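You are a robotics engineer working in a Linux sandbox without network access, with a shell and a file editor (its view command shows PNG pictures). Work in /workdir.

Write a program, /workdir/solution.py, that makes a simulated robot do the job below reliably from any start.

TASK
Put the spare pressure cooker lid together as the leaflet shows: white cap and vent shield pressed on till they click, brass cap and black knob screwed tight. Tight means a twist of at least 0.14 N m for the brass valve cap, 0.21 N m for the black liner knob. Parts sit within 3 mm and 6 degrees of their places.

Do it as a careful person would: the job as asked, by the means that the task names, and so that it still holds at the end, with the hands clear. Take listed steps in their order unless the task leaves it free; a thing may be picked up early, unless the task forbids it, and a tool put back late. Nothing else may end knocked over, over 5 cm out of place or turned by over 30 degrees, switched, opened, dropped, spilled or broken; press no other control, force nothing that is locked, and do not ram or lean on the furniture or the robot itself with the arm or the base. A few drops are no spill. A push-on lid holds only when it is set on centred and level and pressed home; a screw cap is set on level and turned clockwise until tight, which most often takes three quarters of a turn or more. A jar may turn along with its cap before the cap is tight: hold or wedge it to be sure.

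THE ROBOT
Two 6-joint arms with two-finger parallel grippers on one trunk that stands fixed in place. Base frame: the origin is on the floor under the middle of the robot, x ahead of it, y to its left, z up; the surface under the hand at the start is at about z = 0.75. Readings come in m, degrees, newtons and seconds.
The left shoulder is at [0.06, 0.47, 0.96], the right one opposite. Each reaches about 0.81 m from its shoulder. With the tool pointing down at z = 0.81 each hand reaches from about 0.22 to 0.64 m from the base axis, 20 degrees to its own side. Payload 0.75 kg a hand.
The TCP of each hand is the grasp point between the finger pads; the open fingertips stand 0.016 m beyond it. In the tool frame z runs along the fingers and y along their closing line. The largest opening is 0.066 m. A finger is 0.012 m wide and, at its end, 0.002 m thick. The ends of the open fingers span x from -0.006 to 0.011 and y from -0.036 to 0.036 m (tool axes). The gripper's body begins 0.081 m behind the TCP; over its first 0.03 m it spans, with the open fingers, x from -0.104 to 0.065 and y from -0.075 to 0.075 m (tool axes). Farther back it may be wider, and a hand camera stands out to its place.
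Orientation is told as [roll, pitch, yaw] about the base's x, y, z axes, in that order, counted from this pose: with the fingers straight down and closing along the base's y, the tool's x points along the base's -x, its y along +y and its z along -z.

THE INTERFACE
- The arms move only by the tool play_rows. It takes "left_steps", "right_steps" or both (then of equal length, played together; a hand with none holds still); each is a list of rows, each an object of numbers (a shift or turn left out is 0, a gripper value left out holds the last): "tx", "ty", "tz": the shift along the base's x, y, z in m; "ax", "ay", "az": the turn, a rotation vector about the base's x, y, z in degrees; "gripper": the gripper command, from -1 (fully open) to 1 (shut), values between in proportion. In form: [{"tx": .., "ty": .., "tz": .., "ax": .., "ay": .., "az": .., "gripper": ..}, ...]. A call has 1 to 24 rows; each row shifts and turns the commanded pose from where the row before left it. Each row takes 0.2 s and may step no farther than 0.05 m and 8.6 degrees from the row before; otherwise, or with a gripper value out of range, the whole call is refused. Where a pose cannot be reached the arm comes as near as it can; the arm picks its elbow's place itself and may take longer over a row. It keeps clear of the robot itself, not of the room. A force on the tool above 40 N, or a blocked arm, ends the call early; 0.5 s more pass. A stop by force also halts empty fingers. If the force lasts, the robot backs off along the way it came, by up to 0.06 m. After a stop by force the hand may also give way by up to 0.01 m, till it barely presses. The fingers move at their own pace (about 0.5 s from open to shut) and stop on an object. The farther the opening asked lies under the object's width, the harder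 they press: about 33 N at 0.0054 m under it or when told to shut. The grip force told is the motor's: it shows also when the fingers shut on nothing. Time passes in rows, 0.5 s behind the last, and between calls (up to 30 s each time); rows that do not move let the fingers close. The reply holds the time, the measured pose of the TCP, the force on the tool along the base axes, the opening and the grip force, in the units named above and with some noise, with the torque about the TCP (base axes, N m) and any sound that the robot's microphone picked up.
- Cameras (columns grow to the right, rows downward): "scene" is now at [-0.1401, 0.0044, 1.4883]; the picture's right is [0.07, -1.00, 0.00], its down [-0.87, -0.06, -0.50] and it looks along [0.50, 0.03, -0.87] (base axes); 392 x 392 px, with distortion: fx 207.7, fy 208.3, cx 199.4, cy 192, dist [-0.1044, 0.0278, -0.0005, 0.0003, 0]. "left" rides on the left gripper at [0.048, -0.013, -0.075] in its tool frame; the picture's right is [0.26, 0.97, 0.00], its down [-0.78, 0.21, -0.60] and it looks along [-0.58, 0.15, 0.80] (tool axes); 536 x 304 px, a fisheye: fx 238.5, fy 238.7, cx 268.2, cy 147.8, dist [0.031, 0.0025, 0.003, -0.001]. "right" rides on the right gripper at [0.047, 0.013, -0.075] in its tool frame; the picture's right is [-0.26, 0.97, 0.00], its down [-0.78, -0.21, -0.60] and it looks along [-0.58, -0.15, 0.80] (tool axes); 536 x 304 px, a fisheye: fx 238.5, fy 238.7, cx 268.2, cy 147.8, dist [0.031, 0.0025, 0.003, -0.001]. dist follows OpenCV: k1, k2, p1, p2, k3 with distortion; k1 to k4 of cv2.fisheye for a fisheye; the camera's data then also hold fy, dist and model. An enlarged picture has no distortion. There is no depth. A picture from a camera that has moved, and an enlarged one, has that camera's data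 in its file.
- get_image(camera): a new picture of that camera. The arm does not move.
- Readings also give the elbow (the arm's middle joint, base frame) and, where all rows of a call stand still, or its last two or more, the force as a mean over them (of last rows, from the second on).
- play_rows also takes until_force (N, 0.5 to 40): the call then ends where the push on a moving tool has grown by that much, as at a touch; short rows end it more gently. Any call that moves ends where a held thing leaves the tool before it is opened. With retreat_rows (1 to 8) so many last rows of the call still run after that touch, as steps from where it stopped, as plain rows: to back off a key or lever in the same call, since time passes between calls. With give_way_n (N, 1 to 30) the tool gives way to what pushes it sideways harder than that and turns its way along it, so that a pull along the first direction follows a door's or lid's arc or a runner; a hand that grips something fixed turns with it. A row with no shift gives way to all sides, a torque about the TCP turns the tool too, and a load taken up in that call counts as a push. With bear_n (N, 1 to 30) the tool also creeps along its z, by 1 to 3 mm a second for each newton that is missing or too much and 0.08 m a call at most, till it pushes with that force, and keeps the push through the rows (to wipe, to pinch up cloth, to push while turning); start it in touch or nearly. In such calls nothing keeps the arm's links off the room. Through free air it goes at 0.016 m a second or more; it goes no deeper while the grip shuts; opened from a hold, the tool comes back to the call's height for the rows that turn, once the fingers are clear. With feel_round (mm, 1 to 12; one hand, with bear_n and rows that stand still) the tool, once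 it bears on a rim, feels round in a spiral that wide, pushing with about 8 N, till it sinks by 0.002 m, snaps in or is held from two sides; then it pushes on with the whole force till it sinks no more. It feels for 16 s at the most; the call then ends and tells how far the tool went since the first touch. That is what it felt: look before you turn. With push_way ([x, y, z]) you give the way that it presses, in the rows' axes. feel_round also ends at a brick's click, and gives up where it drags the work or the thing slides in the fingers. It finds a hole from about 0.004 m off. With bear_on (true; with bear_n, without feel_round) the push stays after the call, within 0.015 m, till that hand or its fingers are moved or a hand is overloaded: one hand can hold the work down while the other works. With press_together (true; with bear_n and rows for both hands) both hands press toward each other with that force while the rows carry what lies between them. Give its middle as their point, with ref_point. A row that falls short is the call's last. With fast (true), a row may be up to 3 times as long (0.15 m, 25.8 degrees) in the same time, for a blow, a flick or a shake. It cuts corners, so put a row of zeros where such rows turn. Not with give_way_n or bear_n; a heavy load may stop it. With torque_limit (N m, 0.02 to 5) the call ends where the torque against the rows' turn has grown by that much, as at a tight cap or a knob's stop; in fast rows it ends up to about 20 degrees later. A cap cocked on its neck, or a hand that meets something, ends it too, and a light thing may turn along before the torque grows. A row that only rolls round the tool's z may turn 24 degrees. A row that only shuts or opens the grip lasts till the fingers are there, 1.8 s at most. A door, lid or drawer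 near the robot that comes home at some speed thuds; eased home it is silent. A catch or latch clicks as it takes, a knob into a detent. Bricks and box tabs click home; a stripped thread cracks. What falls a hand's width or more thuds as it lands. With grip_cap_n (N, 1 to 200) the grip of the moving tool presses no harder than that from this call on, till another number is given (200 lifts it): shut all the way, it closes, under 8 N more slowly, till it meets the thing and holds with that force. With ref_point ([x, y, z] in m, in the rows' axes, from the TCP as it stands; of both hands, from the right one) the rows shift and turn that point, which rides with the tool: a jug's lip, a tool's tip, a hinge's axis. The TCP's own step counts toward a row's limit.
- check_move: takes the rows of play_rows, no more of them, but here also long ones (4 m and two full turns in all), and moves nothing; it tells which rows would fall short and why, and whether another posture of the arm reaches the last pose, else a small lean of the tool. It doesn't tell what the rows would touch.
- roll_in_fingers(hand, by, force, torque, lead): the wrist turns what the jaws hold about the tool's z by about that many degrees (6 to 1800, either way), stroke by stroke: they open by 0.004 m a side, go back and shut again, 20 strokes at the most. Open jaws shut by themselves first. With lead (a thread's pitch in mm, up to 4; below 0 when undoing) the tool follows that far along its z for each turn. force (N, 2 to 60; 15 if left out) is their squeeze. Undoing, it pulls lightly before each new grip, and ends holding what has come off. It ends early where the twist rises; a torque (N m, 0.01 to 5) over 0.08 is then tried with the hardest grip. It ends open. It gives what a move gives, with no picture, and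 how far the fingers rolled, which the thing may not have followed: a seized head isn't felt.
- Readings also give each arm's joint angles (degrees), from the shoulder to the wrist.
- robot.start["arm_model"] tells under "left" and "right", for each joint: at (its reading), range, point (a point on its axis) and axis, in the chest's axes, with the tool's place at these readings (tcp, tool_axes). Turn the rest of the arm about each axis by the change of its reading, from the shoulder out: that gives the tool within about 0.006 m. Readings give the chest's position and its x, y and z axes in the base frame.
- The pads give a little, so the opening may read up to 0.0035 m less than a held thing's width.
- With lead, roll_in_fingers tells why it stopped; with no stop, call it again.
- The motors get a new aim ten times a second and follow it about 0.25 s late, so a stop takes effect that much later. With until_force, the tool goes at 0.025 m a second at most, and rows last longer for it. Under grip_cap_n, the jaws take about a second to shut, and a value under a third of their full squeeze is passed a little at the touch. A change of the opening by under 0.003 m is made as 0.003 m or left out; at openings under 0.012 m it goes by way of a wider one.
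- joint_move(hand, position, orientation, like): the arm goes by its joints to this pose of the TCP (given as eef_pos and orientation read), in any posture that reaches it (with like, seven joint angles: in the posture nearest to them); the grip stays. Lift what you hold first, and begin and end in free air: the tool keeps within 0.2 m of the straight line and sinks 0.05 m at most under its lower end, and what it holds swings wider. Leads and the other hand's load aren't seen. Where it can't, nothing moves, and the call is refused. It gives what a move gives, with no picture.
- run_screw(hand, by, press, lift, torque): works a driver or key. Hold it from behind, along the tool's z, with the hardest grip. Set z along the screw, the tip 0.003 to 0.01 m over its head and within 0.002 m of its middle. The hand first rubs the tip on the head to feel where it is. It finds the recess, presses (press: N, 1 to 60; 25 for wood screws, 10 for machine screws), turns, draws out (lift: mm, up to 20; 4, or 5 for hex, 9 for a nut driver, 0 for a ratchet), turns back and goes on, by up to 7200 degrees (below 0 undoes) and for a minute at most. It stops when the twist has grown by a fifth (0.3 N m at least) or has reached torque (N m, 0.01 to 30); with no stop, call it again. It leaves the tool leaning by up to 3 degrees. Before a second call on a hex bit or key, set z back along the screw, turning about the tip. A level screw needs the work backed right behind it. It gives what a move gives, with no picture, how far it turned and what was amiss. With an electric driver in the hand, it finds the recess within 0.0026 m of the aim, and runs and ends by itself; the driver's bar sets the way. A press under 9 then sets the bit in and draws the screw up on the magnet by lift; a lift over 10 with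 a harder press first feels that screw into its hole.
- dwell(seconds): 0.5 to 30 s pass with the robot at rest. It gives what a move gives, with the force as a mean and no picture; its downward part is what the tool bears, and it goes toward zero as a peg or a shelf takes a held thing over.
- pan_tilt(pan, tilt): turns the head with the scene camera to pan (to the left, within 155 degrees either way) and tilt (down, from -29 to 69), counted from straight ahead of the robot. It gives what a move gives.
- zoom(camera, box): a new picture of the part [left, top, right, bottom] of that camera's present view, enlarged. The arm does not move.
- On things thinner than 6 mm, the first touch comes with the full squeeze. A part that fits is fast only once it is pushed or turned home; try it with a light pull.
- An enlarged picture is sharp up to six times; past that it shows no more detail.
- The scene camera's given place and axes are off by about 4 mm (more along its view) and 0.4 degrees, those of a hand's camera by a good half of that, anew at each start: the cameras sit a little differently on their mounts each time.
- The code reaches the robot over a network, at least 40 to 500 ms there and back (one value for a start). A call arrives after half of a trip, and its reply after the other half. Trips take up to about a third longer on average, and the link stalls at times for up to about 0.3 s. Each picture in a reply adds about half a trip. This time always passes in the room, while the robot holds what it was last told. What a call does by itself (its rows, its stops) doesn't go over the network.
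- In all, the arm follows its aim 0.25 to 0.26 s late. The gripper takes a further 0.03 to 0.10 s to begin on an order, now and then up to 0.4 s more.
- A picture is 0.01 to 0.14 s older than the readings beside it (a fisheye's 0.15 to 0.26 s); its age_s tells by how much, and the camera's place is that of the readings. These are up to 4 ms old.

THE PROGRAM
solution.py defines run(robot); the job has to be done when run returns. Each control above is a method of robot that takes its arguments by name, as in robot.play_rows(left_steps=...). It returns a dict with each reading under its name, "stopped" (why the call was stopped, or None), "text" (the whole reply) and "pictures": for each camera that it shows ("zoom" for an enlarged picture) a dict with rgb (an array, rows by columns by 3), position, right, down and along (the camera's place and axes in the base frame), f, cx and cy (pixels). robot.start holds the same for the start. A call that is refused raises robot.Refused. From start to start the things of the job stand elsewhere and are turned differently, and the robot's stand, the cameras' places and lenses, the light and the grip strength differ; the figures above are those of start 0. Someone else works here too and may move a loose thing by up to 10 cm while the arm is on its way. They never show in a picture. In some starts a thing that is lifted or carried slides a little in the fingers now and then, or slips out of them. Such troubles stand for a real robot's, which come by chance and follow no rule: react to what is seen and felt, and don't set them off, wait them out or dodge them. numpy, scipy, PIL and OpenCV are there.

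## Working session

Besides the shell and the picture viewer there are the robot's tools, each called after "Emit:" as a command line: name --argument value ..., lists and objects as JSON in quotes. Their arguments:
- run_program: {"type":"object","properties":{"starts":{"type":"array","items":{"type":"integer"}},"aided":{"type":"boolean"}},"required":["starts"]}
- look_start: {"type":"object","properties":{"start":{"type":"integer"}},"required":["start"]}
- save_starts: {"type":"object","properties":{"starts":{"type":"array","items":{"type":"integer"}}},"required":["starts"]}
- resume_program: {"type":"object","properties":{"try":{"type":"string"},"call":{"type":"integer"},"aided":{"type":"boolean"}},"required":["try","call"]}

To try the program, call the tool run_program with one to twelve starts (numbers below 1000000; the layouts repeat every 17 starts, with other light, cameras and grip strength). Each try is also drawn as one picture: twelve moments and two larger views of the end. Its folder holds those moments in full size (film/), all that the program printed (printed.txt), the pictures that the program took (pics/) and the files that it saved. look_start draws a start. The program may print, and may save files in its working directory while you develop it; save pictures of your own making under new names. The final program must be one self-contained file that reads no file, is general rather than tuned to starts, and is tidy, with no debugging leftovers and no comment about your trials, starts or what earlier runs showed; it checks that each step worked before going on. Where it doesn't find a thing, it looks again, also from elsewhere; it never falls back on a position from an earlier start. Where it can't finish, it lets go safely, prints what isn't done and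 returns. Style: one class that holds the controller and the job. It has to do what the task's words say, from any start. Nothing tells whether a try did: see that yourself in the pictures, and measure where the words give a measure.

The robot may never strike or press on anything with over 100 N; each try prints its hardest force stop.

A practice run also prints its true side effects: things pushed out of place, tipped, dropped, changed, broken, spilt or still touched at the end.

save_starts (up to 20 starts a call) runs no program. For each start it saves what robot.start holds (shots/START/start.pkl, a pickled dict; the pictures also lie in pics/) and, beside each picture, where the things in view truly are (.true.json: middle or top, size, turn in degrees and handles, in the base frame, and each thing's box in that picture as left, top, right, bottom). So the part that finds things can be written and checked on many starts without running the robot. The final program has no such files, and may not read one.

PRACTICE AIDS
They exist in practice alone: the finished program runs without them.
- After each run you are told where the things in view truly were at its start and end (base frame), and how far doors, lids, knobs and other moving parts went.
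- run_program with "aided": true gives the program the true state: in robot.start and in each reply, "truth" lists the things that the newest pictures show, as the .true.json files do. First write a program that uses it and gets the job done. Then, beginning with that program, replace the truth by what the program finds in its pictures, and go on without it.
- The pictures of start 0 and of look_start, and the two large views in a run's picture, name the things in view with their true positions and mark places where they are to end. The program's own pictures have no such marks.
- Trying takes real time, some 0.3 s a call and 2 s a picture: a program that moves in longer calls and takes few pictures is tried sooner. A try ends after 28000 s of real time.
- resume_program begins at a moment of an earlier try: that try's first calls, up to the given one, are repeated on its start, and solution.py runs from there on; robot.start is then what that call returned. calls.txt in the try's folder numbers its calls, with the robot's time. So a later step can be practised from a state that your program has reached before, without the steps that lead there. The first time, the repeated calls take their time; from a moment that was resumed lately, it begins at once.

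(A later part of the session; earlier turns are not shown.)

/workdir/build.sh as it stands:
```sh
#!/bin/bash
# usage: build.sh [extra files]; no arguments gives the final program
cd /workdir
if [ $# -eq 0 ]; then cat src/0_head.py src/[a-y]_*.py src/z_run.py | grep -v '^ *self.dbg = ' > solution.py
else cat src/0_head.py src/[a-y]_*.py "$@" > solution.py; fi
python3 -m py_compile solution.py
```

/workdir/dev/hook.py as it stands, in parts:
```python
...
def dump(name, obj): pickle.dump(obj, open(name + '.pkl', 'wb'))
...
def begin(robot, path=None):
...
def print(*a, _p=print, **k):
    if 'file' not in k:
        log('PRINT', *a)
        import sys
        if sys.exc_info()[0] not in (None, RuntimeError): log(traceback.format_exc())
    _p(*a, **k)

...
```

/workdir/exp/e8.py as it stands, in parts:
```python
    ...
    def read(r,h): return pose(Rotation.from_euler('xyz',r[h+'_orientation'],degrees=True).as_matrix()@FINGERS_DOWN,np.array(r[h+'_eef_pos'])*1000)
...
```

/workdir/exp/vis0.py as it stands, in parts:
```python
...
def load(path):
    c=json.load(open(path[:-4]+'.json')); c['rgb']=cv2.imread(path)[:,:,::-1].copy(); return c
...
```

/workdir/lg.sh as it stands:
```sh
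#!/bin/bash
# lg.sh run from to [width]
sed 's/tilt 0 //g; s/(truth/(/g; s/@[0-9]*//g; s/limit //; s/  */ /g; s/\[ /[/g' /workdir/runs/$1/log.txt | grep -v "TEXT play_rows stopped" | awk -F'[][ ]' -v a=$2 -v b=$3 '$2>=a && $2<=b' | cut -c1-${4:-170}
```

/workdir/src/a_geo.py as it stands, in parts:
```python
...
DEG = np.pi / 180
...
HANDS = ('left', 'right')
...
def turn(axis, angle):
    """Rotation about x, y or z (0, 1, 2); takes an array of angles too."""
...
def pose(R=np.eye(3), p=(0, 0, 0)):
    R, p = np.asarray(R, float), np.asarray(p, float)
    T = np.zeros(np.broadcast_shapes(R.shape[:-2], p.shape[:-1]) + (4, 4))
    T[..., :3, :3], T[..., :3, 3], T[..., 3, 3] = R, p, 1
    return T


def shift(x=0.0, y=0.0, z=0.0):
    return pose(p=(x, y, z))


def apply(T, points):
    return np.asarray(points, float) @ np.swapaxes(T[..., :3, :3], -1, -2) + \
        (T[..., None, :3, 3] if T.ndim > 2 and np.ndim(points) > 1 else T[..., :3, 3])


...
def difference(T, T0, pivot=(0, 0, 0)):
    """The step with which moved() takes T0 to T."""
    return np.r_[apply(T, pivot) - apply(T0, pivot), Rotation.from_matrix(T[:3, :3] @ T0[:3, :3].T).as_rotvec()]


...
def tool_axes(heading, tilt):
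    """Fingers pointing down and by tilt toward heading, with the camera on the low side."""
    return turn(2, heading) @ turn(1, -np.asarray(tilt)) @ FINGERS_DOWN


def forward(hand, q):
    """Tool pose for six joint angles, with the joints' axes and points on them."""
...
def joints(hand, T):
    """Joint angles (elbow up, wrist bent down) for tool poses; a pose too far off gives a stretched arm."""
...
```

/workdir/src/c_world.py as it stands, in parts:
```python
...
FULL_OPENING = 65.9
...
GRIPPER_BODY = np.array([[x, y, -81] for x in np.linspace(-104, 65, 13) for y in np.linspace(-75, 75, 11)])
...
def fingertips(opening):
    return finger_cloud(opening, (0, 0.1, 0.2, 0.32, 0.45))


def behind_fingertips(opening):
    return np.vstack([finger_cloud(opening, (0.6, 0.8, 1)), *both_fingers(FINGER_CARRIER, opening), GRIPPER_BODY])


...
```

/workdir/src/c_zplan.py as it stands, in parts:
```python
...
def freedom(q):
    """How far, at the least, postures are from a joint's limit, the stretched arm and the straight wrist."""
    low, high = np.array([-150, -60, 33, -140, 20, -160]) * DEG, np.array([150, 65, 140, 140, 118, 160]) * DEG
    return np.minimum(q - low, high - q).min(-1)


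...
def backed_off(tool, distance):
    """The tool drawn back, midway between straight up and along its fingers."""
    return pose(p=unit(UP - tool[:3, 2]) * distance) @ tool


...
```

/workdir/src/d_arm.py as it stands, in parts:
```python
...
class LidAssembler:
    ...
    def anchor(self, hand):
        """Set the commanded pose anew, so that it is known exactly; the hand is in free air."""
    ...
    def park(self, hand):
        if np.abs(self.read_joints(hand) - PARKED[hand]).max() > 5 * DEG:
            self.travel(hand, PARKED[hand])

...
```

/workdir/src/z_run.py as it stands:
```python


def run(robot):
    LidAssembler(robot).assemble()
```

Emit:
run_program --starts '[68,69,71,73,75,76,77,78,79,80,82,84]' --aided true

```text
start 68: the program ran to its end; ended at 2001 s after 873 calls; force stops 0; side effects: none; picture: runs/033_start68/film.png
truly, at the start (base frame, m): red float middle [0.37, 0.121, 0.762], turned -53.0 degrees; safety valve plunger middle [0.347, -0.219, 0.763], turned -154.0 degrees; blue sealing ring middle [0.603, 0.408, 0.772], turned 79.0 degrees; aluminum liner plate middle [0.648, -0.308, 0.771], turned -8.0 degrees; white float cap middle [0.395, 0.038, 0.769], turned 148.0 degrees; brass valve cap middle [0.456, -0.164, 0.776], turned 66.0 degrees; vent shield middle [0.347, -0.237, 0.762], turned 35.0 degrees; black liner knob middle [0.366, -0.382, 0.76], turned -46.0 degrees; spare cooker lid middle [0.538, 0.03, 0.797], turned -90.0 degrees; green prep board middle [0.563, 0.03, 0.762], turned -90.0 degrees
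truly, at the end (base frame, m): red float middle [0.529, -0.016, 0.811], turned -91.0 degrees; safety valve plunger middle [0.459, 0.046, 0.811], turned 113.0 degrees; blue sealing ring middle [0.51, 0.035, 0.808], turned -4.0 degrees; aluminum liner plate middle [0.51, 0.035, 0.815], turned -102.0 degrees; white float cap middle [0.529, -0.016, 0.823], turned 155.0 degrees; brass valve cap middle [0.459, 0.046, 0.816], turned 9.0 degrees; vent shield middle [0.55, 0.071, 0.811], turned -30.0 degrees; black liner knob middle [0.51, 0.035, 0.834], turned -156.0 degrees; tray divider middle [0.373, 0.791, 0.788], turned -90.0 degrees; tray divider middle [0.338, 0.791, 0.788], turned -90.0 degrees
plunger: the vent shield is no longer where it was
The lid is put together.

start 69: the program ran to its end; ended at 1333 s after 737 calls; force stops 0; side effects: none; picture: runs/033_start69/film.png
truly, at the start (base frame, m): red float middle [0.377, -0.099, 0.762], turned 85.0 degrees; safety valve plunger middle [0.381, -0.285, 0.763], turned -165.0 degrees; blue sealing ring middle [0.544, 0.285, 0.772], turned -171.0 degrees; aluminum liner plate middle [0.607, -0.395, 0.771], turned 14.0 degrees; white float cap middle [0.351, -0.028, 0.76], turned 63.0 degrees; brass valve cap middle [0.341, 0.013, 0.764], turned 46.0 degrees; vent shield middle [0.349, -0.231, 0.762], turned 52.0 degrees; black liner knob middle [0.414, -0.365, 0.772], turned -112.0 degrees; spare cooker lid middle [0.538, -0.07, 0.797], turned -90.0 degrees; green prep board middle [0.563, -0.07, 0.762], turned -90.0 degrees
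truly, at the end (base frame, m): red float middle [0.564, -0.111, 0.811], turned 133.0 degrees; safety valve plunger middle [0.479, -0.07, 0.811], turned 121.0 degrees; blue sealing ring middle [0.532, -0.067, 0.808], turned 126.0 degrees; aluminum liner plate middle [0.531, -0.067, 0.815], turned -86.0 degrees; white float cap middle [0.564, -0.111, 0.823], turned -179.0 degrees; brass valve cap middle [0.479, -0.07, 0.816], turned 64.0 degrees; vent shield middle [0.56, -0.021, 0.811], turned 129.0 degrees; black liner knob middle [0.531, -0.067, 0.834], turned 157.0 degrees; tray divider middle [0.373, 0.691, 0.788], turned -90.0 degrees; tray divider middle [0.338, 0.691, 0.788], turned -90.0 degrees; linen tray middle [0.583, 0.691, 0.775], turned -90.0 degrees
The lid is put together.

start 71: the program ran to its end; ended at 1426 s after 744 calls; force stops 0; side effects: none; picture: runs/033_start71/film.png
truly, at the start (base frame, m): red float middle [0.385, -0.194, 0.762], turned -102.0 degrees; safety valve plunger middle [0.389, -0.453, 0.755], turned -10.0 degrees; blue sealing ring middle [0.559, 0.216, 0.772], turned -4.0 degrees; aluminum liner plate middle [0.637, -0.375, 0.771], turned 123.0 degrees; white float cap middle [0.368, -0.035, 0.757], turned 120.0 degrees; brass valve cap middle [0.338, -0.221, 0.764], turned 54.0 degrees; vent shield middle [0.482, -0.277, 0.774], turned -9.0 degrees; black liner knob middle [0.353, -0.132, 0.76], turned -109.0 degrees; spare cooker lid middle [0.538, -0.02, 0.797], turned -90.0 degrees; green prep board middle [0.563, -0.02, 0.762], turned -90.0 degrees
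truly, at the end (base frame, m): red float middle [0.55, -0.089, 0.811], turned 171.0 degrees; blue sealing ring middle [0.527, -0.039, 0.808], turned -57.0 degrees; aluminum liner plate middle [0.527, -0.039, 0.815], turned -98.0 degrees; white float cap middle [0.55, -0.089, 0.823], turned 151.0 degrees; brass valve cap middle [0.475, -0.031, 0.816], turned -42.0 degrees; vent shield middle [0.564, 0.0, 0.811], turned -57.0 degrees; black liner knob middle [0.526, -0.039, 0.834], turned -61.0 degrees; tray divider middle [0.373, 0.741, 0.788], turned -90.0 degrees; tray divider middle [0.338, 0.741, 0.788], turned -90.0 degrees; linen tray middle [0.583, 0.741, 0.775], turned -90.0 degrees
brass cap: the lid is not where it was
The lid is put together.

start 73: the program ran to its end; ended at 1462 s after 696 calls; force stops 0; side effects: none; picture: runs/033_start73/film.png
truly, at the start (base frame, m): red float middle [0.405, -0.042, 0.774], turned -33.0 degrees; safety valve plunger middle [0.365, -0.082, 0.763], turned -84.0 degrees; blue sealing ring middle [0.588, 0.21, 0.772], turned -90.0 degrees; aluminum liner plate middle [0.619, -0.306, 0.771], turned -74.0 degrees; white float cap middle [0.413, 0.113, 0.769], turned -38.0 degrees; brass valve cap middle [0.426, -0.312, 0.776], turned -112.0 degrees; vent shield middle [0.394, -0.185, 0.774], turned 161.0 degrees; black liner knob middle [0.335, -0.202, 0.76], turned 153.0 degrees; spare cooker lid middle [0.538, -0.07, 0.797], turned -90.0 degrees; green prep board middle [0.563, -0.07, 0.762], turned -90.0 degrees
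truly, at the end (base frame, m): red float middle [0.556, -0.12, 0.811], turned 5.0 degrees; safety valve plunger middle [0.469, -0.084, 0.811], turned -32.0 degrees; blue sealing ring middle [0.519, -0.078, 0.808], turned -127.0 degrees; aluminum liner plate middle [0.52, -0.078, 0.815], turned -82.0 degrees; white float cap middle [0.556, -0.12, 0.823], turned -3.0 degrees; brass valve cap middle [0.469, -0.084, 0.816], turned 3.0 degrees; vent shield middle [0.547, -0.03, 0.811], turned 90.0 degrees; black liner knob middle [0.52, -0.078, 0.834], turned 41.0 degrees; tray divider middle [0.373, 0.691, 0.788], turned -90.0 degrees; tray divider middle [0.338, 0.691, 0.788], turned -90.0 degrees; linen tray middle [0.583, 0.691, 0.775], turned -90.0 degrees
The lid is put together.

start 75: the program ran to its end; ended at 1645 s after 861 calls; force stops 0; side effects: none; picture: runs/033_start75/film.png
truly, at the start (base frame, m): red float middle [0.479, 0.032, 0.774], turned -16.0 degrees; safety valve plunger middle [0.515, -0.011, 0.775], turned 35.0 degrees; blue sealing ring middle [0.611, 0.181, 0.772], turned 12.0 degrees; aluminum liner plate middle [0.628, -0.392, 0.771], turned -90.0 degrees; white float cap middle [0.345, -0.117, 0.76], turned -115.0 degrees; brass valve cap middle [0.4, -0.506, 0.776], turned 86.0 degrees; vent shield middle [0.353, -0.229, 0.762], turned -165.0 degrees; black liner knob middle [0.406, -0.366, 0.772], turned 168.0 degrees; spare cooker lid middle [0.538, -0.17, 0.797], turned -90.0 degrees; green prep board middle [0.563, -0.17, 0.762], turned -90.0 degrees
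truly, at the end (base frame, m): red float middle [0.56, -0.217, 0.811], turned -1.0 degrees; safety valve plunger middle [0.479, -0.169, 0.811], turned 6.0 degrees; blue sealing ring middle [0.531, -0.171, 0.808], turned 47.0 degrees; aluminum liner plate middle [0.531, -0.171, 0.815], turned -92.0 degrees; white float cap middle [0.56, -0.217, 0.823], turned -47.0 degrees; brass valve cap middle [0.479, -0.169, 0.816], turned 56.0 degrees; vent shield middle [0.564, -0.127, 0.811], turned -114.0 degrees; black liner knob middle [0.531, -0.17, 0.834], turned 87.0 degrees; tray divider middle [0.373, 0.591, 0.788], turned -90.0 degrees; tray divider middle [0.338, 0.591, 0.788], turned -90.0 degrees; linen tray middle [0.583, 0.591, 0.775], turned -90.0 degrees
brass cap: the fingers do not get round the brass cap
vent shield: the vent shield did not click
The lid is put together.

start 76: the program ran to its end; ended at 2309 s after 1073 calls; force stops 0; side effects: none; picture: runs/033_start76/film.png
truly, at the start (base frame, m): red float middle [0.337, 0.018, 0.762], turned -12.0 degrees; safety valve plunger middle [0.359, -0.123, 0.763], turned 50.0 degrees; blue sealing ring middle [0.598, 0.185, 0.772], turned 165.0 degrees; aluminum liner plate middle [0.61, -0.441, 0.771], turned 142.0 degrees; white float cap middle [0.396, -0.119, 0.769], turned -134.0 degrees; brass valve cap middle [0.371, -0.3, 0.763], turned 86.0 degrees; vent shield middle [0.43, -0.23, 0.774], turned -128.0 degrees; black liner knob middle [0.367, -0.411, 0.76], turned 7.0 degrees; spare cooker lid middle [0.538, -0.07, 0.797], turned -90.0 degrees; green prep board middle [0.563, -0.07, 0.762], turned -90.0 degrees
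truly, at the end (base frame, m): red float middle [0.557, -0.119, 0.811], turned 11.0 degrees; safety valve plunger middle [0.472, -0.078, 0.811], turned 119.0 degrees; blue sealing ring middle [0.524, -0.075, 0.808], turned 125.0 degrees; aluminum liner plate middle [0.524, -0.266, 0.795], turned -87.0 degrees; white float cap middle [0.557, -0.119, 0.823], turned -89.0 degrees; brass valve cap middle [0.472, -0.078, 0.816], turned -11.0 degrees; vent shield middle [0.553, -0.029, 0.811], turned -49.0 degrees; black liner knob middle [0.367, -0.411, 0.76], turned 7.0 degrees; tray divider middle [0.373, 0.691, 0.788], turned -90.0 degrees; tray divider middle [0.338, 0.691, 0.788], turned -90.0 degrees; linen tray middle [0.583, 0.691, 0.775], turned -90.0 degrees
liner plate: the liner plate does not go into its seat
liner plate: the right arm was stopped: stopped in row 10 (right hand): the held thing left the tool; the commanded pose is now the measured one
liner plate: the liner plate is not to be found
liner plate: the liner plate is not to be found
liner plate: the liner plate is not to be found
liner plate: the liner plate is not to be found
liner plate: the liner plate is not to be found
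liner plate: the liner plate is not to be found
the liner plate could not be fitted
Not fitted: liner plate, black knob

start 77: the program ran to its end; ended at 566 s after 234 calls; force stops 0; side effects: none; picture: runs/033_start77/film.png
truly, at the start (base frame, m): red float middle [0.355, 0.22, 0.762], turned -163.0 degrees; safety valve plunger middle [0.368, -0.183, 0.755], turned 87.0 degrees; blue sealing ring middle [0.558, 0.363, 0.772], turned -117.0 degrees; aluminum liner plate middle [0.608, -0.304, 0.771], turned 101.0 degrees; white float cap middle [0.401, 0.08, 0.769], turned 110.0 degrees; brass valve cap middle [0.356, 0.025, 0.764], turned 92.0 degrees; vent shield middle [0.357, -0.264, 0.762], turned -61.0 degrees; black liner knob middle [0.457, -0.167, 0.772], turned 141.0 degrees; spare cooker lid middle [0.538, 0.03, 0.797], turned -90.0 degrees; green prep board middle [0.563, 0.03, 0.762], turned -90.0 degrees
truly, at the end (base frame, m): red float middle [0.568, -0.016, 0.811], turned 79.0 degrees; safety valve plunger middle [0.368, -0.183, 0.755], turned 87.0 degrees; blue sealing ring middle [0.558, 0.363, 0.772], turned -117.0 degrees; aluminum liner plate middle [0.608, -0.304, 0.771], turned 101.0 degrees; white float cap middle [0.568, -0.016, 0.823], turned 57.0 degrees; brass valve cap middle [0.356, 0.025, 0.764], turned 92.0 degrees; vent shield middle [0.357, -0.264, 0.762], turned -61.0 degrees; black liner knob middle [0.457, -0.167, 0.772], turned 141.0 degrees; tray divider middle [0.373, 0.791, 0.788], turned -90.0 degrees; tray divider middle [0.338, 0.791, 0.788], turned -90.0 degrees
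plunger: the right arm was stopped: it would meet the robot's body
plunger: the right arm was stopped: it would meet the robot's body
plunger: the right arm was stopped: it would meet the robot's body
plunger: the right arm was stopped: it would meet the robot's body
plunger: the right arm was stopped: it would meet the robot's body
plunger: the right arm was stopped: it would meet the robot's body
plunger: the right arm was stopped: it would meet the robot's body
plunger: the right arm was stopped: it would meet the robot's body
the plunger could not be fitted
Not fitted: plunger, brass cap, vent shield, sealing ring, liner plate, black knob

start 78: the program ran to its end; ended at 764 s after 342 calls; force stops 0; side effects: none; picture: runs/033_start78/film.png
truly, at the start (base frame, m): red float middle [0.373, -0.02, 0.756], turned 93.0 degrees; safety valve plunger middle [0.381, 0.039, 0.763], turned 77.0 degrees; blue sealing ring middle [0.569, 0.405, 0.772], turned -81.0 degrees; aluminum liner plate middle [0.642, -0.252, 0.771], turned -1.0 degrees; white float cap middle [0.415, 0.183, 0.769], turned 122.0 degrees; brass valve cap middle [0.36, 0.096, 0.763], turned -84.0 degrees; vent shield middle [0.342, -0.106, 0.762], turned 168.0 degrees; black liner knob middle [0.349, -0.295, 0.76], turned 152.0 degrees; spare cooker lid middle [0.538, 0.03, 0.797], turned -90.0 degrees; green prep board middle [0.563, 0.03, 0.762], turned -90.0 degrees
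truly, at the end (base frame, m): red float middle [0.568, -0.016, 0.811], turned -145.0 degrees; safety valve plunger middle [0.486, 0.03, 0.811], turned 39.0 degrees; blue sealing ring middle [0.569, 0.405, 0.772], turned -81.0 degrees; aluminum liner plate middle [0.642, -0.252, 0.771], turned -1.0 degrees; white float cap middle [0.568, -0.016, 0.823], turned 47.0 degrees; brass valve cap middle [0.36, 0.096, 0.763], turned -84.0 degrees; vent shield middle [0.342, -0.106, 0.762], turned 168.0 degrees; black liner knob middle [0.349, -0.295, 0.76], turned 152.0 degrees; tray divider middle [0.373, 0.791, 0.788], turned -90.0 degrees; tray divider middle [0.338, 0.791, 0.788], turned -90.0 degrees
brass cap: the left arm was stopped: it would meet the robot's body
brass cap: the left arm was stopped: it would meet the robot's body
brass cap: the left arm was stopped: it would meet the robot's body
brass cap: the left arm was stopped: it would meet the robot's body
brass cap: the left arm was stopped: it would meet the robot's body
brass cap: the left arm was stopped: it would meet the robot's body
brass cap: the left arm was stopped: it would meet the robot's body
brass cap: the left arm was stopped: it would meet the robot's body
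the brass cap could not be fitted
Not fitted: brass cap, vent shield, sealing ring, liner plate, black knob

start 79: the program ran to its end; ended at 1575 s after 858 calls; force stops 0; side effects: none; picture: runs/033_start79/film.png
truly, at the start (base frame, m): red float middle [0.435, 0.394, 0.774], turned 43.0 degrees; safety valve plunger middle [0.343, 0.138, 0.763], turned -131.0 degrees; blue sealing ring middle [0.605, 0.458, 0.772], turned -78.0 degrees; aluminum liner plate middle [0.611, -0.216, 0.771], turned -146.0 degrees; white float cap middle [0.347, 0.066, 0.757], turned 144.0 degrees; brass valve cap middle [0.429, -0.116, 0.776], turned -54.0 degrees; vent shield middle [0.334, -0.193, 0.762], turned 156.0 degrees; black liner knob middle [0.38, -0.264, 0.767], turned -164.0 degrees; spare cooker lid middle [0.538, 0.08, 0.797], turned -90.0 degrees; green prep board middle [0.563, 0.08, 0.762], turned -90.0 degrees
truly, at the end (base frame, m): red float middle [0.547, 0.049, 0.811], turned -56.0 degrees; safety valve plunger middle [0.465, 0.095, 0.811], turned 162.0 degrees; blue sealing ring middle [0.517, 0.096, 0.808], turned -163.0 degrees; aluminum liner plate middle [0.517, 0.095, 0.815], turned -88.0 degrees; white float cap middle [0.547, 0.049, 0.823], turned 99.0 degrees; brass valve cap middle [0.465, 0.094, 0.816], turned -123.0 degrees; vent shield middle [0.549, 0.139, 0.811], turned -137.0 degrees; black liner knob middle [0.517, 0.095, 0.834], turned -173.0 degrees; tray divider middle [0.373, 0.841, 0.788], turned -90.0 degrees; tray divider middle [0.338, 0.841, 0.788], turned -90.0 degrees
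The lid is put together.

start 80: the program ran to its end; ended at 1749 s after 908 calls; force stops 0; side effects: none; picture: runs/033_start80/film.png
truly, at the start (base frame, m): red float middle [0.438, 0.228, 0.774], turned -118.0 degrees; safety valve plunger middle [0.36, -0.093, 0.763], turned 53.0 degrees; blue sealing ring middle [0.581, 0.304, 0.772], turned -100.0 degrees; aluminum liner plate middle [0.569, -0.25, 0.771], turned -74.0 degrees; white float cap middle [0.36, 0.043, 0.757], turned -81.0 degrees; brass valve cap middle [0.35, -0.024, 0.764], turned 167.0 degrees; vent shield middle [0.352, -0.184, 0.762], turned 117.0 degrees; black liner knob middle [0.383, -0.367, 0.768], turned -44.0 degrees; spare cooker lid middle [0.538, -0.02, 0.797], turned -90.0 degrees; green prep board middle [0.563, -0.02, 0.762], turned -90.0 degrees
truly, at the end (base frame, m): red float middle [0.551, -0.082, 0.811], turned 149.0 degrees; safety valve plunger middle [0.467, -0.04, 0.811], turned 117.0 degrees; blue sealing ring middle [0.518, -0.037, 0.808], turned -103.0 degrees; aluminum liner plate middle [0.518, -0.037, 0.815], turned -87.0 degrees; white float cap middle [0.551, -0.082, 0.823], turned -57.0 degrees; brass valve cap middle [0.467, -0.04, 0.816], turned 158.0 degrees; vent shield middle [0.549, 0.008, 0.811], turned -176.0 degrees; black liner knob middle [0.519, -0.037, 0.834], turned 153.0 degrees; tray divider middle [0.373, 0.741, 0.788], turned -90.0 degrees; tray divider middle [0.338, 0.741, 0.788], turned -90.0 degrees; linen tray middle [0.583, 0.741, 0.775], turned -90.0 degrees
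The lid is put together.

start 82: the program ran to its end; ended at 1433 s after 784 calls; force stops 0; side effects: none; picture: runs/033_start82/film.png
truly, at the start (base frame, m): red float middle [0.498, 0.072, 0.774], turned -84.0 degrees; safety valve plunger middle [0.369, -0.183, 0.763], turned 125.0 degrees; blue sealing ring middle [0.542, 0.258, 0.772], turned -107.0 degrees; aluminum liner plate middle [0.538, -0.342, 0.771], turned 171.0 degrees; white float cap middle [0.359, -0.14, 0.757], turned 75.0 degrees; brass valve cap middle [0.455, -0.528, 0.763], turned 9.0 degrees; vent shield middle [0.341, -0.236, 0.762], turned 59.0 degrees; black liner knob middle [0.36, -0.401, 0.76], turned -87.0 degrees; spare cooker lid middle [0.538, -0.07, 0.797], turned -90.0 degrees; green prep board middle [0.563, -0.07, 0.762], turned -90.0 degrees
truly, at the end (base frame, m): red float middle [0.557, -0.11, 0.811], turned 130.0 degrees; safety valve plunger middle [0.469, -0.077, 0.811], turned -137.0 degrees; blue sealing ring middle [0.521, -0.069, 0.808], turned -156.0 degrees; aluminum liner plate middle [0.52, -0.069, 0.815], turned -80.0 degrees; white float cap middle [0.557, -0.11, 0.823], turned -14.0 degrees; brass valve cap middle [0.468, -0.077, 0.816], turned 86.0 degrees; vent shield middle [0.544, -0.021, 0.811], turned -42.0 degrees; black liner knob middle [0.52, -0.069, 0.834], turned 179.0 degrees; tray divider middle [0.373, 0.691, 0.788], turned -90.0 degrees; tray divider middle [0.338, 0.691, 0.788], turned -90.0 degrees; linen tray middle [0.583, 0.691, 0.775], turned -90.0 degrees
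The lid is put together.

start 84: the program ran to its end; ended at 854 s after 516 calls; force stops 0; side effects: none; picture: runs/033_start84/film.png
truly, at the start (base frame, m): red float middle [0.36, -0.053, 0.762], turned 103.0 degrees; safety valve plunger middle [0.386, -0.269, 0.763], turned 148.0 degrees; blue sealing ring middle [0.599, 0.295, 0.772], turned 93.0 degrees; aluminum liner plate middle [0.683, -0.389, 0.771], turned -173.0 degrees; white float cap middle [0.381, -0.017, 0.757], turned 171.0 degrees; brass valve cap middle [0.455, -0.372, 0.776], turned 113.0 degrees; vent shield middle [0.366, -0.317, 0.763], turned 86.0 degrees; black liner knob middle [0.435, -0.501, 0.767], turned 106.0 degrees; spare cooker lid middle [0.538, -0.07, 0.797], turned -90.0 degrees; green prep board middle [0.563, -0.07, 0.762], turned -90.0 degrees
truly, at the end (base frame, m): red float middle [0.56, -0.117, 0.811], turned 146.0 degrees; safety valve plunger middle [0.476, -0.076, 0.811], turned -97.0 degrees; blue sealing ring middle [0.599, 0.295, 0.772], turned 93.0 degrees; aluminum liner plate middle [0.683, -0.389, 0.771], turned -173.0 degrees; white float cap middle [0.56, -0.117, 0.823], turned -160.0 degrees; brass valve cap middle [0.475, -0.077, 0.816], turned -132.0 degrees; vent shield middle [0.323, -0.091, 0.762], turned -79.0 degrees; black liner knob middle [0.435, -0.501, 0.767], turned 107.0 degrees; tray divider middle [0.373, 0.691, 0.788], turned -90.0 degrees; tray divider middle [0.338, 0.691, 0.788], turned -90.0 degrees; linen tray middle [0.583, 0.691, 0.775], turned -90.0 degrees
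vent shield: the right arm was stopped: it would meet the robot's body
vent shield: the right arm was stopped: it would meet the robot's body
vent shield: the right arm was stopped: it would meet the robot's body
vent shield: the right arm was stopped: it would meet the robot's body
vent shield: the right arm was stopped: it would meet the robot's body
vent shield: the right arm was stopped: it would meet the robot's body
vent shield: the right arm was stopped: it would meet the robot's body
vent shield: the right arm was stopped: it would meet the robot's body
the vent shield could not be fitted
the right arm was stopped: it would meet the robot's body
Not fitted: vent shield, sealing ring, liner plate, black knob
```

```bash
cd /workdir; for s in 77 78 84; do echo == $s; n=$(grep -n -m1 "robot's body" runs/033_start$s/log.txt | cut -d: -f1); sed -n "$((n-7)),$((n+8))p" runs/033_start$s/log.txt | cut -c1-260; done
```

```text
== 77
[150 302s]  lidfit 0.72 [-0.08 -0.11  0.37  0.11  0.24  0.06]
[150 302s] SITS white cap 0.2 score 0.75 col 1.00 [-0.1  0.1  0.2 -0.2 -0.3 -0. ] (truth [568. -16. 823.] tilt 0 yaw 57.0 @150) (truth [538.  30. 797.] tilt 0 yaw -90.0 @150)
[150 302s] FITTED white cap real 336
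[155 318s]  board [561.2  37.7 761.9] lean 0.0 az -16 yaw 0.3
[155 318s] inspect plunger True [ 365.7 -180.2  756.5] lean 90.0 (truth [ 368. -183.  755.] tilt 90 yaw 87.0 @155)
[155 318s] PLAN plunger right last pitch 50 q pick [ 62.  30. 124. -81.  36. -43.] put [ 40.  50.  70.  62.  36. -87.] [482.6  33.4 798.6] lean 0.1 az -100 yaw 82.9
[156 321s]  fingers 26.0 -> 26.0 F 0.1
[158 332s] TEXT play_rows right hand out of reach, approached as far as the arm can: row 24 (row 24: the arm would meet the robot's body; short by 0.015 m and 0.0 degrees)
[158 332s] PRINT plunger: the right arm was stopped: it would meet the robot's body
[158 332s] RECOVER
[165 350s]  board [561.2  37.7 761.9] lean 0.0 az -16 yaw 0.3
[165 350s] inspect plunger True [ 365.7 -180.1  756.2] lean 90.0 (truth [ 368. -183.  755.] tilt 90 yaw 87.0 @165)
[165 350s] PLAN plunger right last pitch 50 q pick [ 62.  30. 123. -81.  36. -43.] put [ 40.  50.  70.  62.  36. -87.] [482.6  33.4 798.6] lean 0.1 az -100 yaw 82.9
[166 353s]  fingers 26.0 -> 26.0 F 0.0
[169 365s] TEXT play_rows right hand out of reach, approached as far as the arm can: row 1 (row 1: the arm would meet the robot's body; short by 0.015 m and 0.0 degrees)
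[169 365s] PRINT plunger: the right arm was stopped: it would meet the robot's body
== 78
[250 503s]  lidfit 0.51 [-0.28  0.07  0.38 -0.21  0.13 -0.12]
[250 503s] SITS plunger -0.1 score 0.68 col 1.00 [ 0.1 -0.1 -0.1  0.7  0.5  0. ] (truth [486.  30. 811.] tilt 0 yaw 39.0 @250) (truth [538.  30. 797.] tilt 0 yaw -90.0 @250)
[250 503s] FITTED plunger real 558
[255 516s]  board [568.2  30.8 761.9] lean 0.0 az 3 yaw 0.2
[255 516s] inspect brass cap True [362.6  96.4 764.6] lean 89.3 (truth [360.  96. 763.] tilt 89 yaw -84.0 @255)
[255 516s] PLAN brass cap left last pitch 50 q pick [-67.  38. 103.  61.  43.  60.] put [-57.  44.  81.  68.  40. -99.] [487.   31.  807.2] lean 0.2 az -137 yaw -7.2
[256 520s]  fingers 43.0 -> 43.4 F 0.0
[258 530s] TEXT play_rows left hand out of reach, approached as far as the arm can: row 20 (row 20: the arm would meet the robot's body; short by 0.004 m and 0.0 degrees)
[258 530s] PRINT brass cap: the left arm was stopped: it would meet the robot's body
[258 530s] RECOVER
[266 547s]  board [568.2  30.8 761.9] lean 0.0 az 3 yaw 0.2
[266 547s] inspect brass cap True [362.3  96.2 764.4] lean 89.2 (truth [360.  96. 763.] tilt 89 yaw -84.0 @266)
[266 547s] PLAN brass cap left last pitch 50 q pick [-67.  38. 103.  61.  43.  60.] put [-57.  44.  81.  68.  40. -99.] [487.   31.  807.2] lean 0.2 az -137 yaw -7.2
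[267 550s]  fingers 43.0 -> 43.4 F 0.1
[269 561s] TEXT play_rows left hand out of reach, approached as far as the arm can: row 20 (row 20: the arm would meet the robot's body; short by 0.007 m and 0.0 degrees)
[269 561s] PRINT brass cap: the left arm was stopped: it would meet the robot's body
== 84
[423 713s]  loose 0.68 [-0.96  2.32 -1.11  0.11  0.06 -0.22]
[425 715s]  loose 0.69 [ 0.12 -0.29  0.15 -0.08 -0.04 -0.05]
[425 715s]  settle 0x [ 0.77 -0.07 -0.9  -0.04 -0.14  0.03]
[428 720s]  settle 2x [ 0.02 -0.06 -0.07 -0.23  0.04  0.22]
[429 721s]  fingers 0.0 -> 24.7 F 33.0
[431 723s]  held 0.70 [ 0.76 -0.06  0.33  0.09  0.04 -0.12]
[435 733s]  held 0.85 [ 0.06  0.02 -0.13  0.02 -0.26 -0.03]
[438 738s] TEXT play_rows right hand out of reach, approached as far as the arm can: row 1 (row 1: the arm would meet the robot's body; short by 0.003 m and 1.0 degrees)
[438 738s] PRINT vent shield: the right arm was stopped: it would meet the robot's body
[438 738s] RECOVER
[444 746s]  held 0.85 [-0.02 -0.    0.    0.   -0.02 -0.  ]
[445 748s] TEXT play_rows right hand out of reach, approached as far as the arm can: row 4 (row 4: the arm would meet the robot's body; short by 0.003 m and 0.0 degrees)
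[445 748s] PRINT vent shield: the right arm was stopped: it would meet the robot's body
[445 748s] RECOVER
[451 756s]  held 0.85 [-0.01  0.   -0.01 -0.   -0.    0.  ]
[454 760s] TEXT play_rows right hand out of reach, approached as far as the arm can: row 1 (row 1: the arm would meet the robot's body; short by 0.003 m and 0.0 degrees)
```

```bash
cd /workdir && grep -h TIGHTEN runs/033_*/log.txt | sed 's/(truth.*//; s/  */ /g' | cut -c1-100; grep -c TWIST runs/033_*/log.txt | tr '\n' ' '
```

```text
[410 956s] TIGHTEN True [0.17 0.2 0.2 0.45] 
[418 968s] TIGHTEN True [0.3] 
[854 1964s] TIGHTEN True [0.23 0.28 0.44] 
[864 1981s] TIGHTEN True [0.31 0.44] 
[356 647s] TIGHTEN True [ 0.06 0.08 -0.02 -0.05 0.17 0.16 0.2 0.13 0.05 -0.1 ] 
[364 657s] TIGHTEN True [0.33] 
[719 1306s] TIGHTEN True [0.09 0.16 0.2 0.34 0.38] 
[729 1318s] TIGHTEN True [0.27 0.4 ] 
[316 610s] TIGHTEN True [0.27] 
[327 624s] TIGHTEN True [0.11 0.11 0.2 0.38] 
[726 1396s] TIGHTEN True [0.15 0.26 0.32 0.24 0.26 0.45] 
[736 1410s] TIGHTEN True [0.24 0.42] 
[324 669s] TIGHTEN True [ 0.1 0.16 0.17 0.11 0.07 -0.01 0.18 0.39] 
[332 681s] TIGHTEN True [0.32] 
[675 1425s] TIGHTEN True [0.15 0.26 0.3 0.41] 
[688 1445s] TIGHTEN True [0.21 0.28 0.29 0.24 0.29 0.43] 
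[371 723s] TIGHTEN True [ 0. 0.06 0.13 0.17 0.17 0.22 0.21 0.21 0.07 -0.07] 
[384 740s] TIGHTEN True [ 0.17 0.15 0.02 -0.09 0.08 0.26] 
[841 1612s] TIGHTEN True [0.08 0.26 0.32 0.39] 
[853 1628s] TIGHTEN True [0.21 0.16 0.05 0.15 0.42] 
[353 717s] TIGHTEN True [0.15 0.17 0.29] 
[365 734s] TIGHTEN True [0.02 0.07 0.16 0.29] 
[400 692s] TIGHTEN True [0.09 0.13 0.16 0.26] 
[411 706s] TIGHTEN True [ 0.01 -0.03 0.19 0.34] 
[840 1546s] TIGHTEN True [0.17 0.13 0.14 0.29 0.35 0.42] 
[849 1558s] TIGHTEN True [0.36 0.5 ] 
[453 874s] TIGHTEN True [0. 0.12 0.17 0.18 0.27] 
[466 891s] TIGHTEN True [ 0.17 0.12 0.01 -0.09 0.13 0.31] 
[882 1708s] TIGHTEN True [0.1 0.15 0.21 0.28 0.33 0.25 0.23 0.17 0.06 0.12] 
[899 1732s] TIGHTEN True [0.23 0.24 0.12 0.12 0.05 0.31 0.35 0.22 0.21 0.12] 
[422 762s] TIGHTEN True [ 0.14 0.12 0.17 0.25 0.22 0.08 -0.05 0.04 0.24 0.26] 
[432 775s] TIGHTEN True [0.01 0.11 0.28] 
[766 1405s] TIGHTEN True [0.28 0.21 0.2 0.12 0.34 0.38] 
[776 1418s] TIGHTEN True [0.33 0.5 ] 
[370 611s] TIGHTEN True [0.11 0.15 0.34] 
[381 623s] TIGHTEN True [0.1 0. 0.18 0.32] 
runs/033_start68/log.txt:32 runs/033_start69/log.txt:29 runs/033_start71/log.txt:32 runs/033_start73/log.txt:29 runs/033_start75/log.txt:29 runs/033_start76/log.txt:10 runs/033_start77/log.txt:0 runs/033_start78/log.txt:0 runs/033_start79/log.txt:30 runs/033_start80/log.txt:32 runs/033_start82/log.txt:29 runs/033_start84/log.txt:10 
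```

```bash
cd /workdir && cat > exp/e21.py <<'EOF'
def run(robot):
    j = begin(robot); rng = np.random.default_rng(int(robot.start['left_eef_pos'][0]*1e4)); out = []
    cloud = np.vstack([fingertips(FULL_OPENING), behind_fingertips(FULL_OPENING)])
    for hand in HANDS: j.anchor(hand); j.park(hand)
    for hand in HANDS:
        T0 = forward(hand, j.arms[hand].aim)[0]; n = 0
        while n < 150:
            T = pose(tool_axes(rng.uniform(-np.pi, np.pi), rng.uniform(-65, 65) * DEG) @ turn(0, rng.uniform(-20, 20) * DEG), (rng.uniform(230, 420), rng.uniform(-520, 520), rng.uniform(755, 810)))
            if freedom(joints(hand, T)) < 3 * DEG: continue
            P = apply(T, cloud)
            if ((P[:, 0] < 184) & (P[:, 2] < 838)).any(): continue
            w = apply(T, (0, 0, -200))
            if w[0] > 270 or w[2] > 950: continue
            n += 1
            H = shift(z=130) @ T
            rows = [dict(zip(('tx', 'ty', 'tz', 'ax', 'ay', 'az'), map(float, np.r_[s[:3] / 1000, s[3:] / DEG]))) for s in (difference(H, T0), difference(T, H))]
            try: txt = robot.check_move(**{hand + '_steps': rows})['text']
            except Exception as e: txt = 'REFUSED ' + str(e)
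            out.append((hand, T, txt))
    dump('checks', out)
EOF
./build.sh dev/hook.py exp/e21.py; cat > tmp/t.py <<'EOF'
exec(open('/workdir/dev/off.py').read())
for h,q in (('right',[62,30,124,-81,36,-43]),('left',[-67,38,103,61,43,60])):
    T,ax,o=forward(h,np.array(q)*DEG); T=backed_off(T,32); print(T[:3,3].round(),T[:3,2].round(2),'wrist',apply(T,(0,0,-200)).round(),'elbow',o[2].round())
    P=apply(T,GRIPPER_BODY); print(P[P[:,0].argmin()].round(),P[P[:,2].argmin()].round())
EOF
python3 tmp/t.py; ./lg.sh 033_start84 415 438 220 | grep PLAN
```

```text
[ 333. -182.  797.] [ 0.64 -0.03 -0.77] wrist [ 205. -175.  951.] elbow [ 155. -292. 1190.]
[ 198. -251.  793.] [ 205. -101.  792.]
[339.  91. 802.] [ 0.63  0.05 -0.78] wrist [213.  82. 957.] elbow [ 151.  257. 1160.]
[201. 155. 798.] [201. 155. 798.]
[417 697s] PLAN vent shield right stage pitch 55 q pick [56. 31. 115. -38. 58. -36.] put [76. 43. 103. -74. 58. 140.] [330. -90. 750.] lean 0.0 az -16 yaw -7.5
```

Emit:
run_program --starts '[7,21,2]' --aided true

```text
start 7: the program ran to its end; ended at 58 s after 306 calls; force stops 0; side effects: none; picture: runs/034_start7/film.png
truly, at the start (base frame, m): red float middle [0.479, 0.032, 0.774], turned -16.0 degrees; safety valve plunger middle [0.515, -0.011, 0.775], turned 35.0 degrees; blue sealing ring middle [0.611, 0.181, 0.772], turned 12.0 degrees; aluminum liner plate middle [0.628, -0.392, 0.771], turned -90.0 degrees; white float cap middle [0.345, -0.117, 0.76], turned -115.0 degrees; brass valve cap middle [0.4, -0.506, 0.776], turned 86.0 degrees; vent shield middle [0.353, -0.229, 0.762], turned -165.0 degrees; black liner knob middle [0.406, -0.366, 0.772], turned 168.0 degrees; spare cooker lid middle [0.538,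 -0.17, 0.797], turned -90.0 degrees; green prep board middle [0.563, -0.17, 0.762], turned -90.0 degrees
truly, at the end (base frame, m): red float middle [0.479, 0.032, 0.774], turned -16.0 degrees; safety valve plunger middle [0.515, -0.011, 0.775], turned 35.0 degrees; blue sealing ring middle [0.611, 0.181, 0.772], turned 12.0 degrees; aluminum liner plate middle [0.628, -0.392, 0.771], turned -90.0 degrees; white float cap middle [0.345, -0.117, 0.76], turned -115.0 degrees; brass valve cap middle [0.4, -0.506, 0.776], turned 86.0 degrees; vent shield middle [0.353, -0.229, 0.762], turned -165.0 degrees; black liner knob middle [0.406, -0.366, 0.772], turned 168.0 degrees; tray divider middle [0.373, 0.591, 0.788], turned -90.0 degrees; tray divider middle [0.338, 0.591, 0.788], turned -90.0 degrees; linen tray middle [0.583, 0.591, 0.775], turned -90.0 degrees

start 21: the program ran to its end; ended at 36 s after 306 calls; force stops 0; side effects: none; picture: runs/034_start21/film.png
truly, at the start (base frame, m): red float middle [0.411, 0.046, 0.762], turned 73.0 degrees; safety valve plunger middle [0.413, -0.203, 0.763], turned 166.0 degrees; blue sealing ring middle [0.573, 0.381, 0.772], turned -168.0 degrees; aluminum liner plate middle [0.634, -0.225, 0.771], turned -103.0 degrees; white float cap middle [0.412, 0.142, 0.757], turned 62.0 degrees; brass valve cap middle [0.452, -0.33, 0.776], turned 103.0 degrees; vent shield middle [0.449, -0.239, 0.774], turned -102.0 degrees; black liner knob middle [0.412, -0.092, 0.76], turned -157.0 degrees; spare cooker lid middle [0.588, 0.08, 0.797], turned -90.0 degrees; green prep board middle [0.613, 0.08, 0.762], turned -90.0 degrees
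truly, at the end (base frame, m): red float middle [0.411, 0.046, 0.762], turned 73.0 degrees; safety valve plunger middle [0.413, -0.203, 0.763], turned 166.0 degrees; blue sealing ring middle [0.573, 0.381, 0.772], turned -168.0 degrees; aluminum liner plate middle [0.634, -0.225, 0.771], turned -103.0 degrees; white float cap middle [0.412, 0.142, 0.757], turned 62.0 degrees; brass valve cap middle [0.452, -0.33, 0.776], turned 103.0 degrees; vent shield middle [0.449, -0.239, 0.774], turned -102.0 degrees; black liner knob middle [0.412, -0.092, 0.76], turned -157.0 degrees; tray divider middle [0.388, 0.841, 0.788], turned -90.0 degrees; tray divider middle [0.423, 0.841, 0.788], turned -90.0 degrees

start 2: the program ran to its end; ended at 44 s after 305 calls; force stops 0; side effects: none; picture: runs/034_start2/film.png
truly, at the start (base frame, m): red float middle [0.341, 0.161, 0.762], turned 95.0 degrees; safety valve plunger middle [0.423, -0.325, 0.775], turned 126.0 degrees; blue sealing ring middle [0.661, 0.367, 0.772], turned 90.0 degrees; aluminum liner plate middle [0.585, -0.216, 0.771], turned -82.0 degrees; white float cap middle [0.356, 0.26, 0.757], turned -56.0 degrees; brass valve cap middle [0.36, -0.128, 0.763], turned 89.0 degrees; vent shield middle [0.379, -0.364, 0.762], turned 127.0 degrees; black liner knob middle [0.444, -0.44, 0.76], turned 176.0 degrees; spare cooker lid middle [0.538, 0.03, 0.797], turned -90.0 degrees; green prep board middle [0.563, 0.03, 0.762], turned -90.0 degrees
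truly, at the end (base frame, m): red float middle [0.341, 0.161, 0.762], turned 95.0 degrees; safety valve plunger middle [0.423, -0.325, 0.775], turned 126.0 degrees; blue sealing ring middle [0.661, 0.367, 0.772], turned 90.0 degrees; aluminum liner plate middle [0.585, -0.216, 0.771], turned -82.0 degrees; white float cap middle [0.356, 0.26, 0.757], turned -56.0 degrees; brass valve cap middle [0.36, -0.128, 0.763], turned 89.0 degrees; vent shield middle [0.379, -0.364, 0.762], turned 127.0 degrees; black liner knob middle [0.444, -0.44, 0.76], turned 176.0 degrees; tray divider middle [0.373, 0.791, 0.788], turned -90.0 degrees; tray divider middle [0.338, 0.791, 0.788], turned -90.0 degrees
```

```bash
cd /workdir && cat > tmp/chk.py <<'EOF'
exec(open('/workdir/dev/off.py').read())
import re
D=sum([pickle.load(open(f,'rb')) for f in glob.glob('runs/03[24]_start*/checks.pkl')],[])
rows=[]
for h,T,t in D:
    if 'row 1' in t: continue
    hit='robot\'s body' in t
    if not hit and 'every row' not in t: continue
    rows.append((h,T,hit))
Ts=np.array([r[1] for r in rows]); hit=np.array([r[2] for r in rows]); print(len(rows),hit.sum())
base=np.vstack([fingertips(FULL_OPENING),behind_fingertips(FULL_OPENING)])
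def pred(cloud,xe=180,H=835):
    P=apply(Ts,cloud); return ((P[...,0]<xe)&(P[...,2]<H)).any(1)
p0=pred(base); print('base miss',(hit&~p0).sum(),'false',(~hit&p0).sum())
def layer(z,x0=-104,x1=65,y=75): return np.array([[x,yy,z] for x in np.linspace(x0,x1,13) for yy in np.linspace(-y,y,11)])
for name,c in [('111',layer(-111)),('111 narrow',layer(-111,y=30)),('130',layer(-130)),('130n',layer(-130,y=30)),('150n',layer(-150,y=30))]:
    for xe in (180,184,190):
        p=pred(np.vstack([base,c]),xe); print(name,xe,'miss',(hit&~p).sum(),'false',(~hit&p).sum())
# which tool-frame points are proven free
g=np.array([[x,y,z] for z in range(-220,-59,20) for y in (-75,-50,-25,0,25,50,75) for x in range(-130,91,20)],float)
P=apply(Ts[~hit],g); ins=((P[...,0]<180)&(P[...,2]<835)).sum(0).reshape(9,7,12)
for k,z in enumerate(range(-220,-59,20)): print(z,' | '.join(''.join('.' if v else '#' for v in ins[k,i]) for i in range(7)))
EOF
python3 tmp/chk.py
```

```text
1079 178
base miss 29 false 14
111 180 miss 12 false 97
111 184 miss 7 false 144
111 190 miss 2 false 219
111 narrow 180 miss 19 false 26
111 narrow 184 miss 15 false 42
111 narrow 190 miss 12 false 108
130 180 miss 1 false 157
130 184 miss 0 false 192
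130 190 miss 0 false 274
130n 180 miss 4 false 43
130n 184 miss 3 false 66
130n 190 miss 0 false 143
150n 180 miss 0 false 78
150n 184 miss 0 false 108
150n 190 miss 0 false 184
-220 ......##.... | ......##.... | .....###.... | .....###.... | .....####... | .....####... | ......###...
-200 ......##.... | ......##.... | ......###... | .....####... | .....###.... | ......##.... | ......##....
-180 .......#.... | ......##.... | .....###.... | ....#####... | ....####.... | .....###.... | .......#....
-160 .......#.... | ......###... | ....#####... | ....#####... | .....####... | .....###.... | .....##.....
-140 .......#.... | ....#####... | ..#######... | ..#######... | ....#####... | .....###.... | ......#.....
-120 .....####... | ....#####... | .########... | #########... | ..#######... | ...######... | .....###....
-100 .....#####.. | ...#######.. | ##########.. | ##########.. | ##########.. | .########... | ..######....
-80 ......####.. | ..########.. | ..#########. | ...########. | ....######.. | ....#####... | .....####...
-60 ......#..... | ...######... | ...######... | ...######... | ...######... | ....#####... | .....##.....
```

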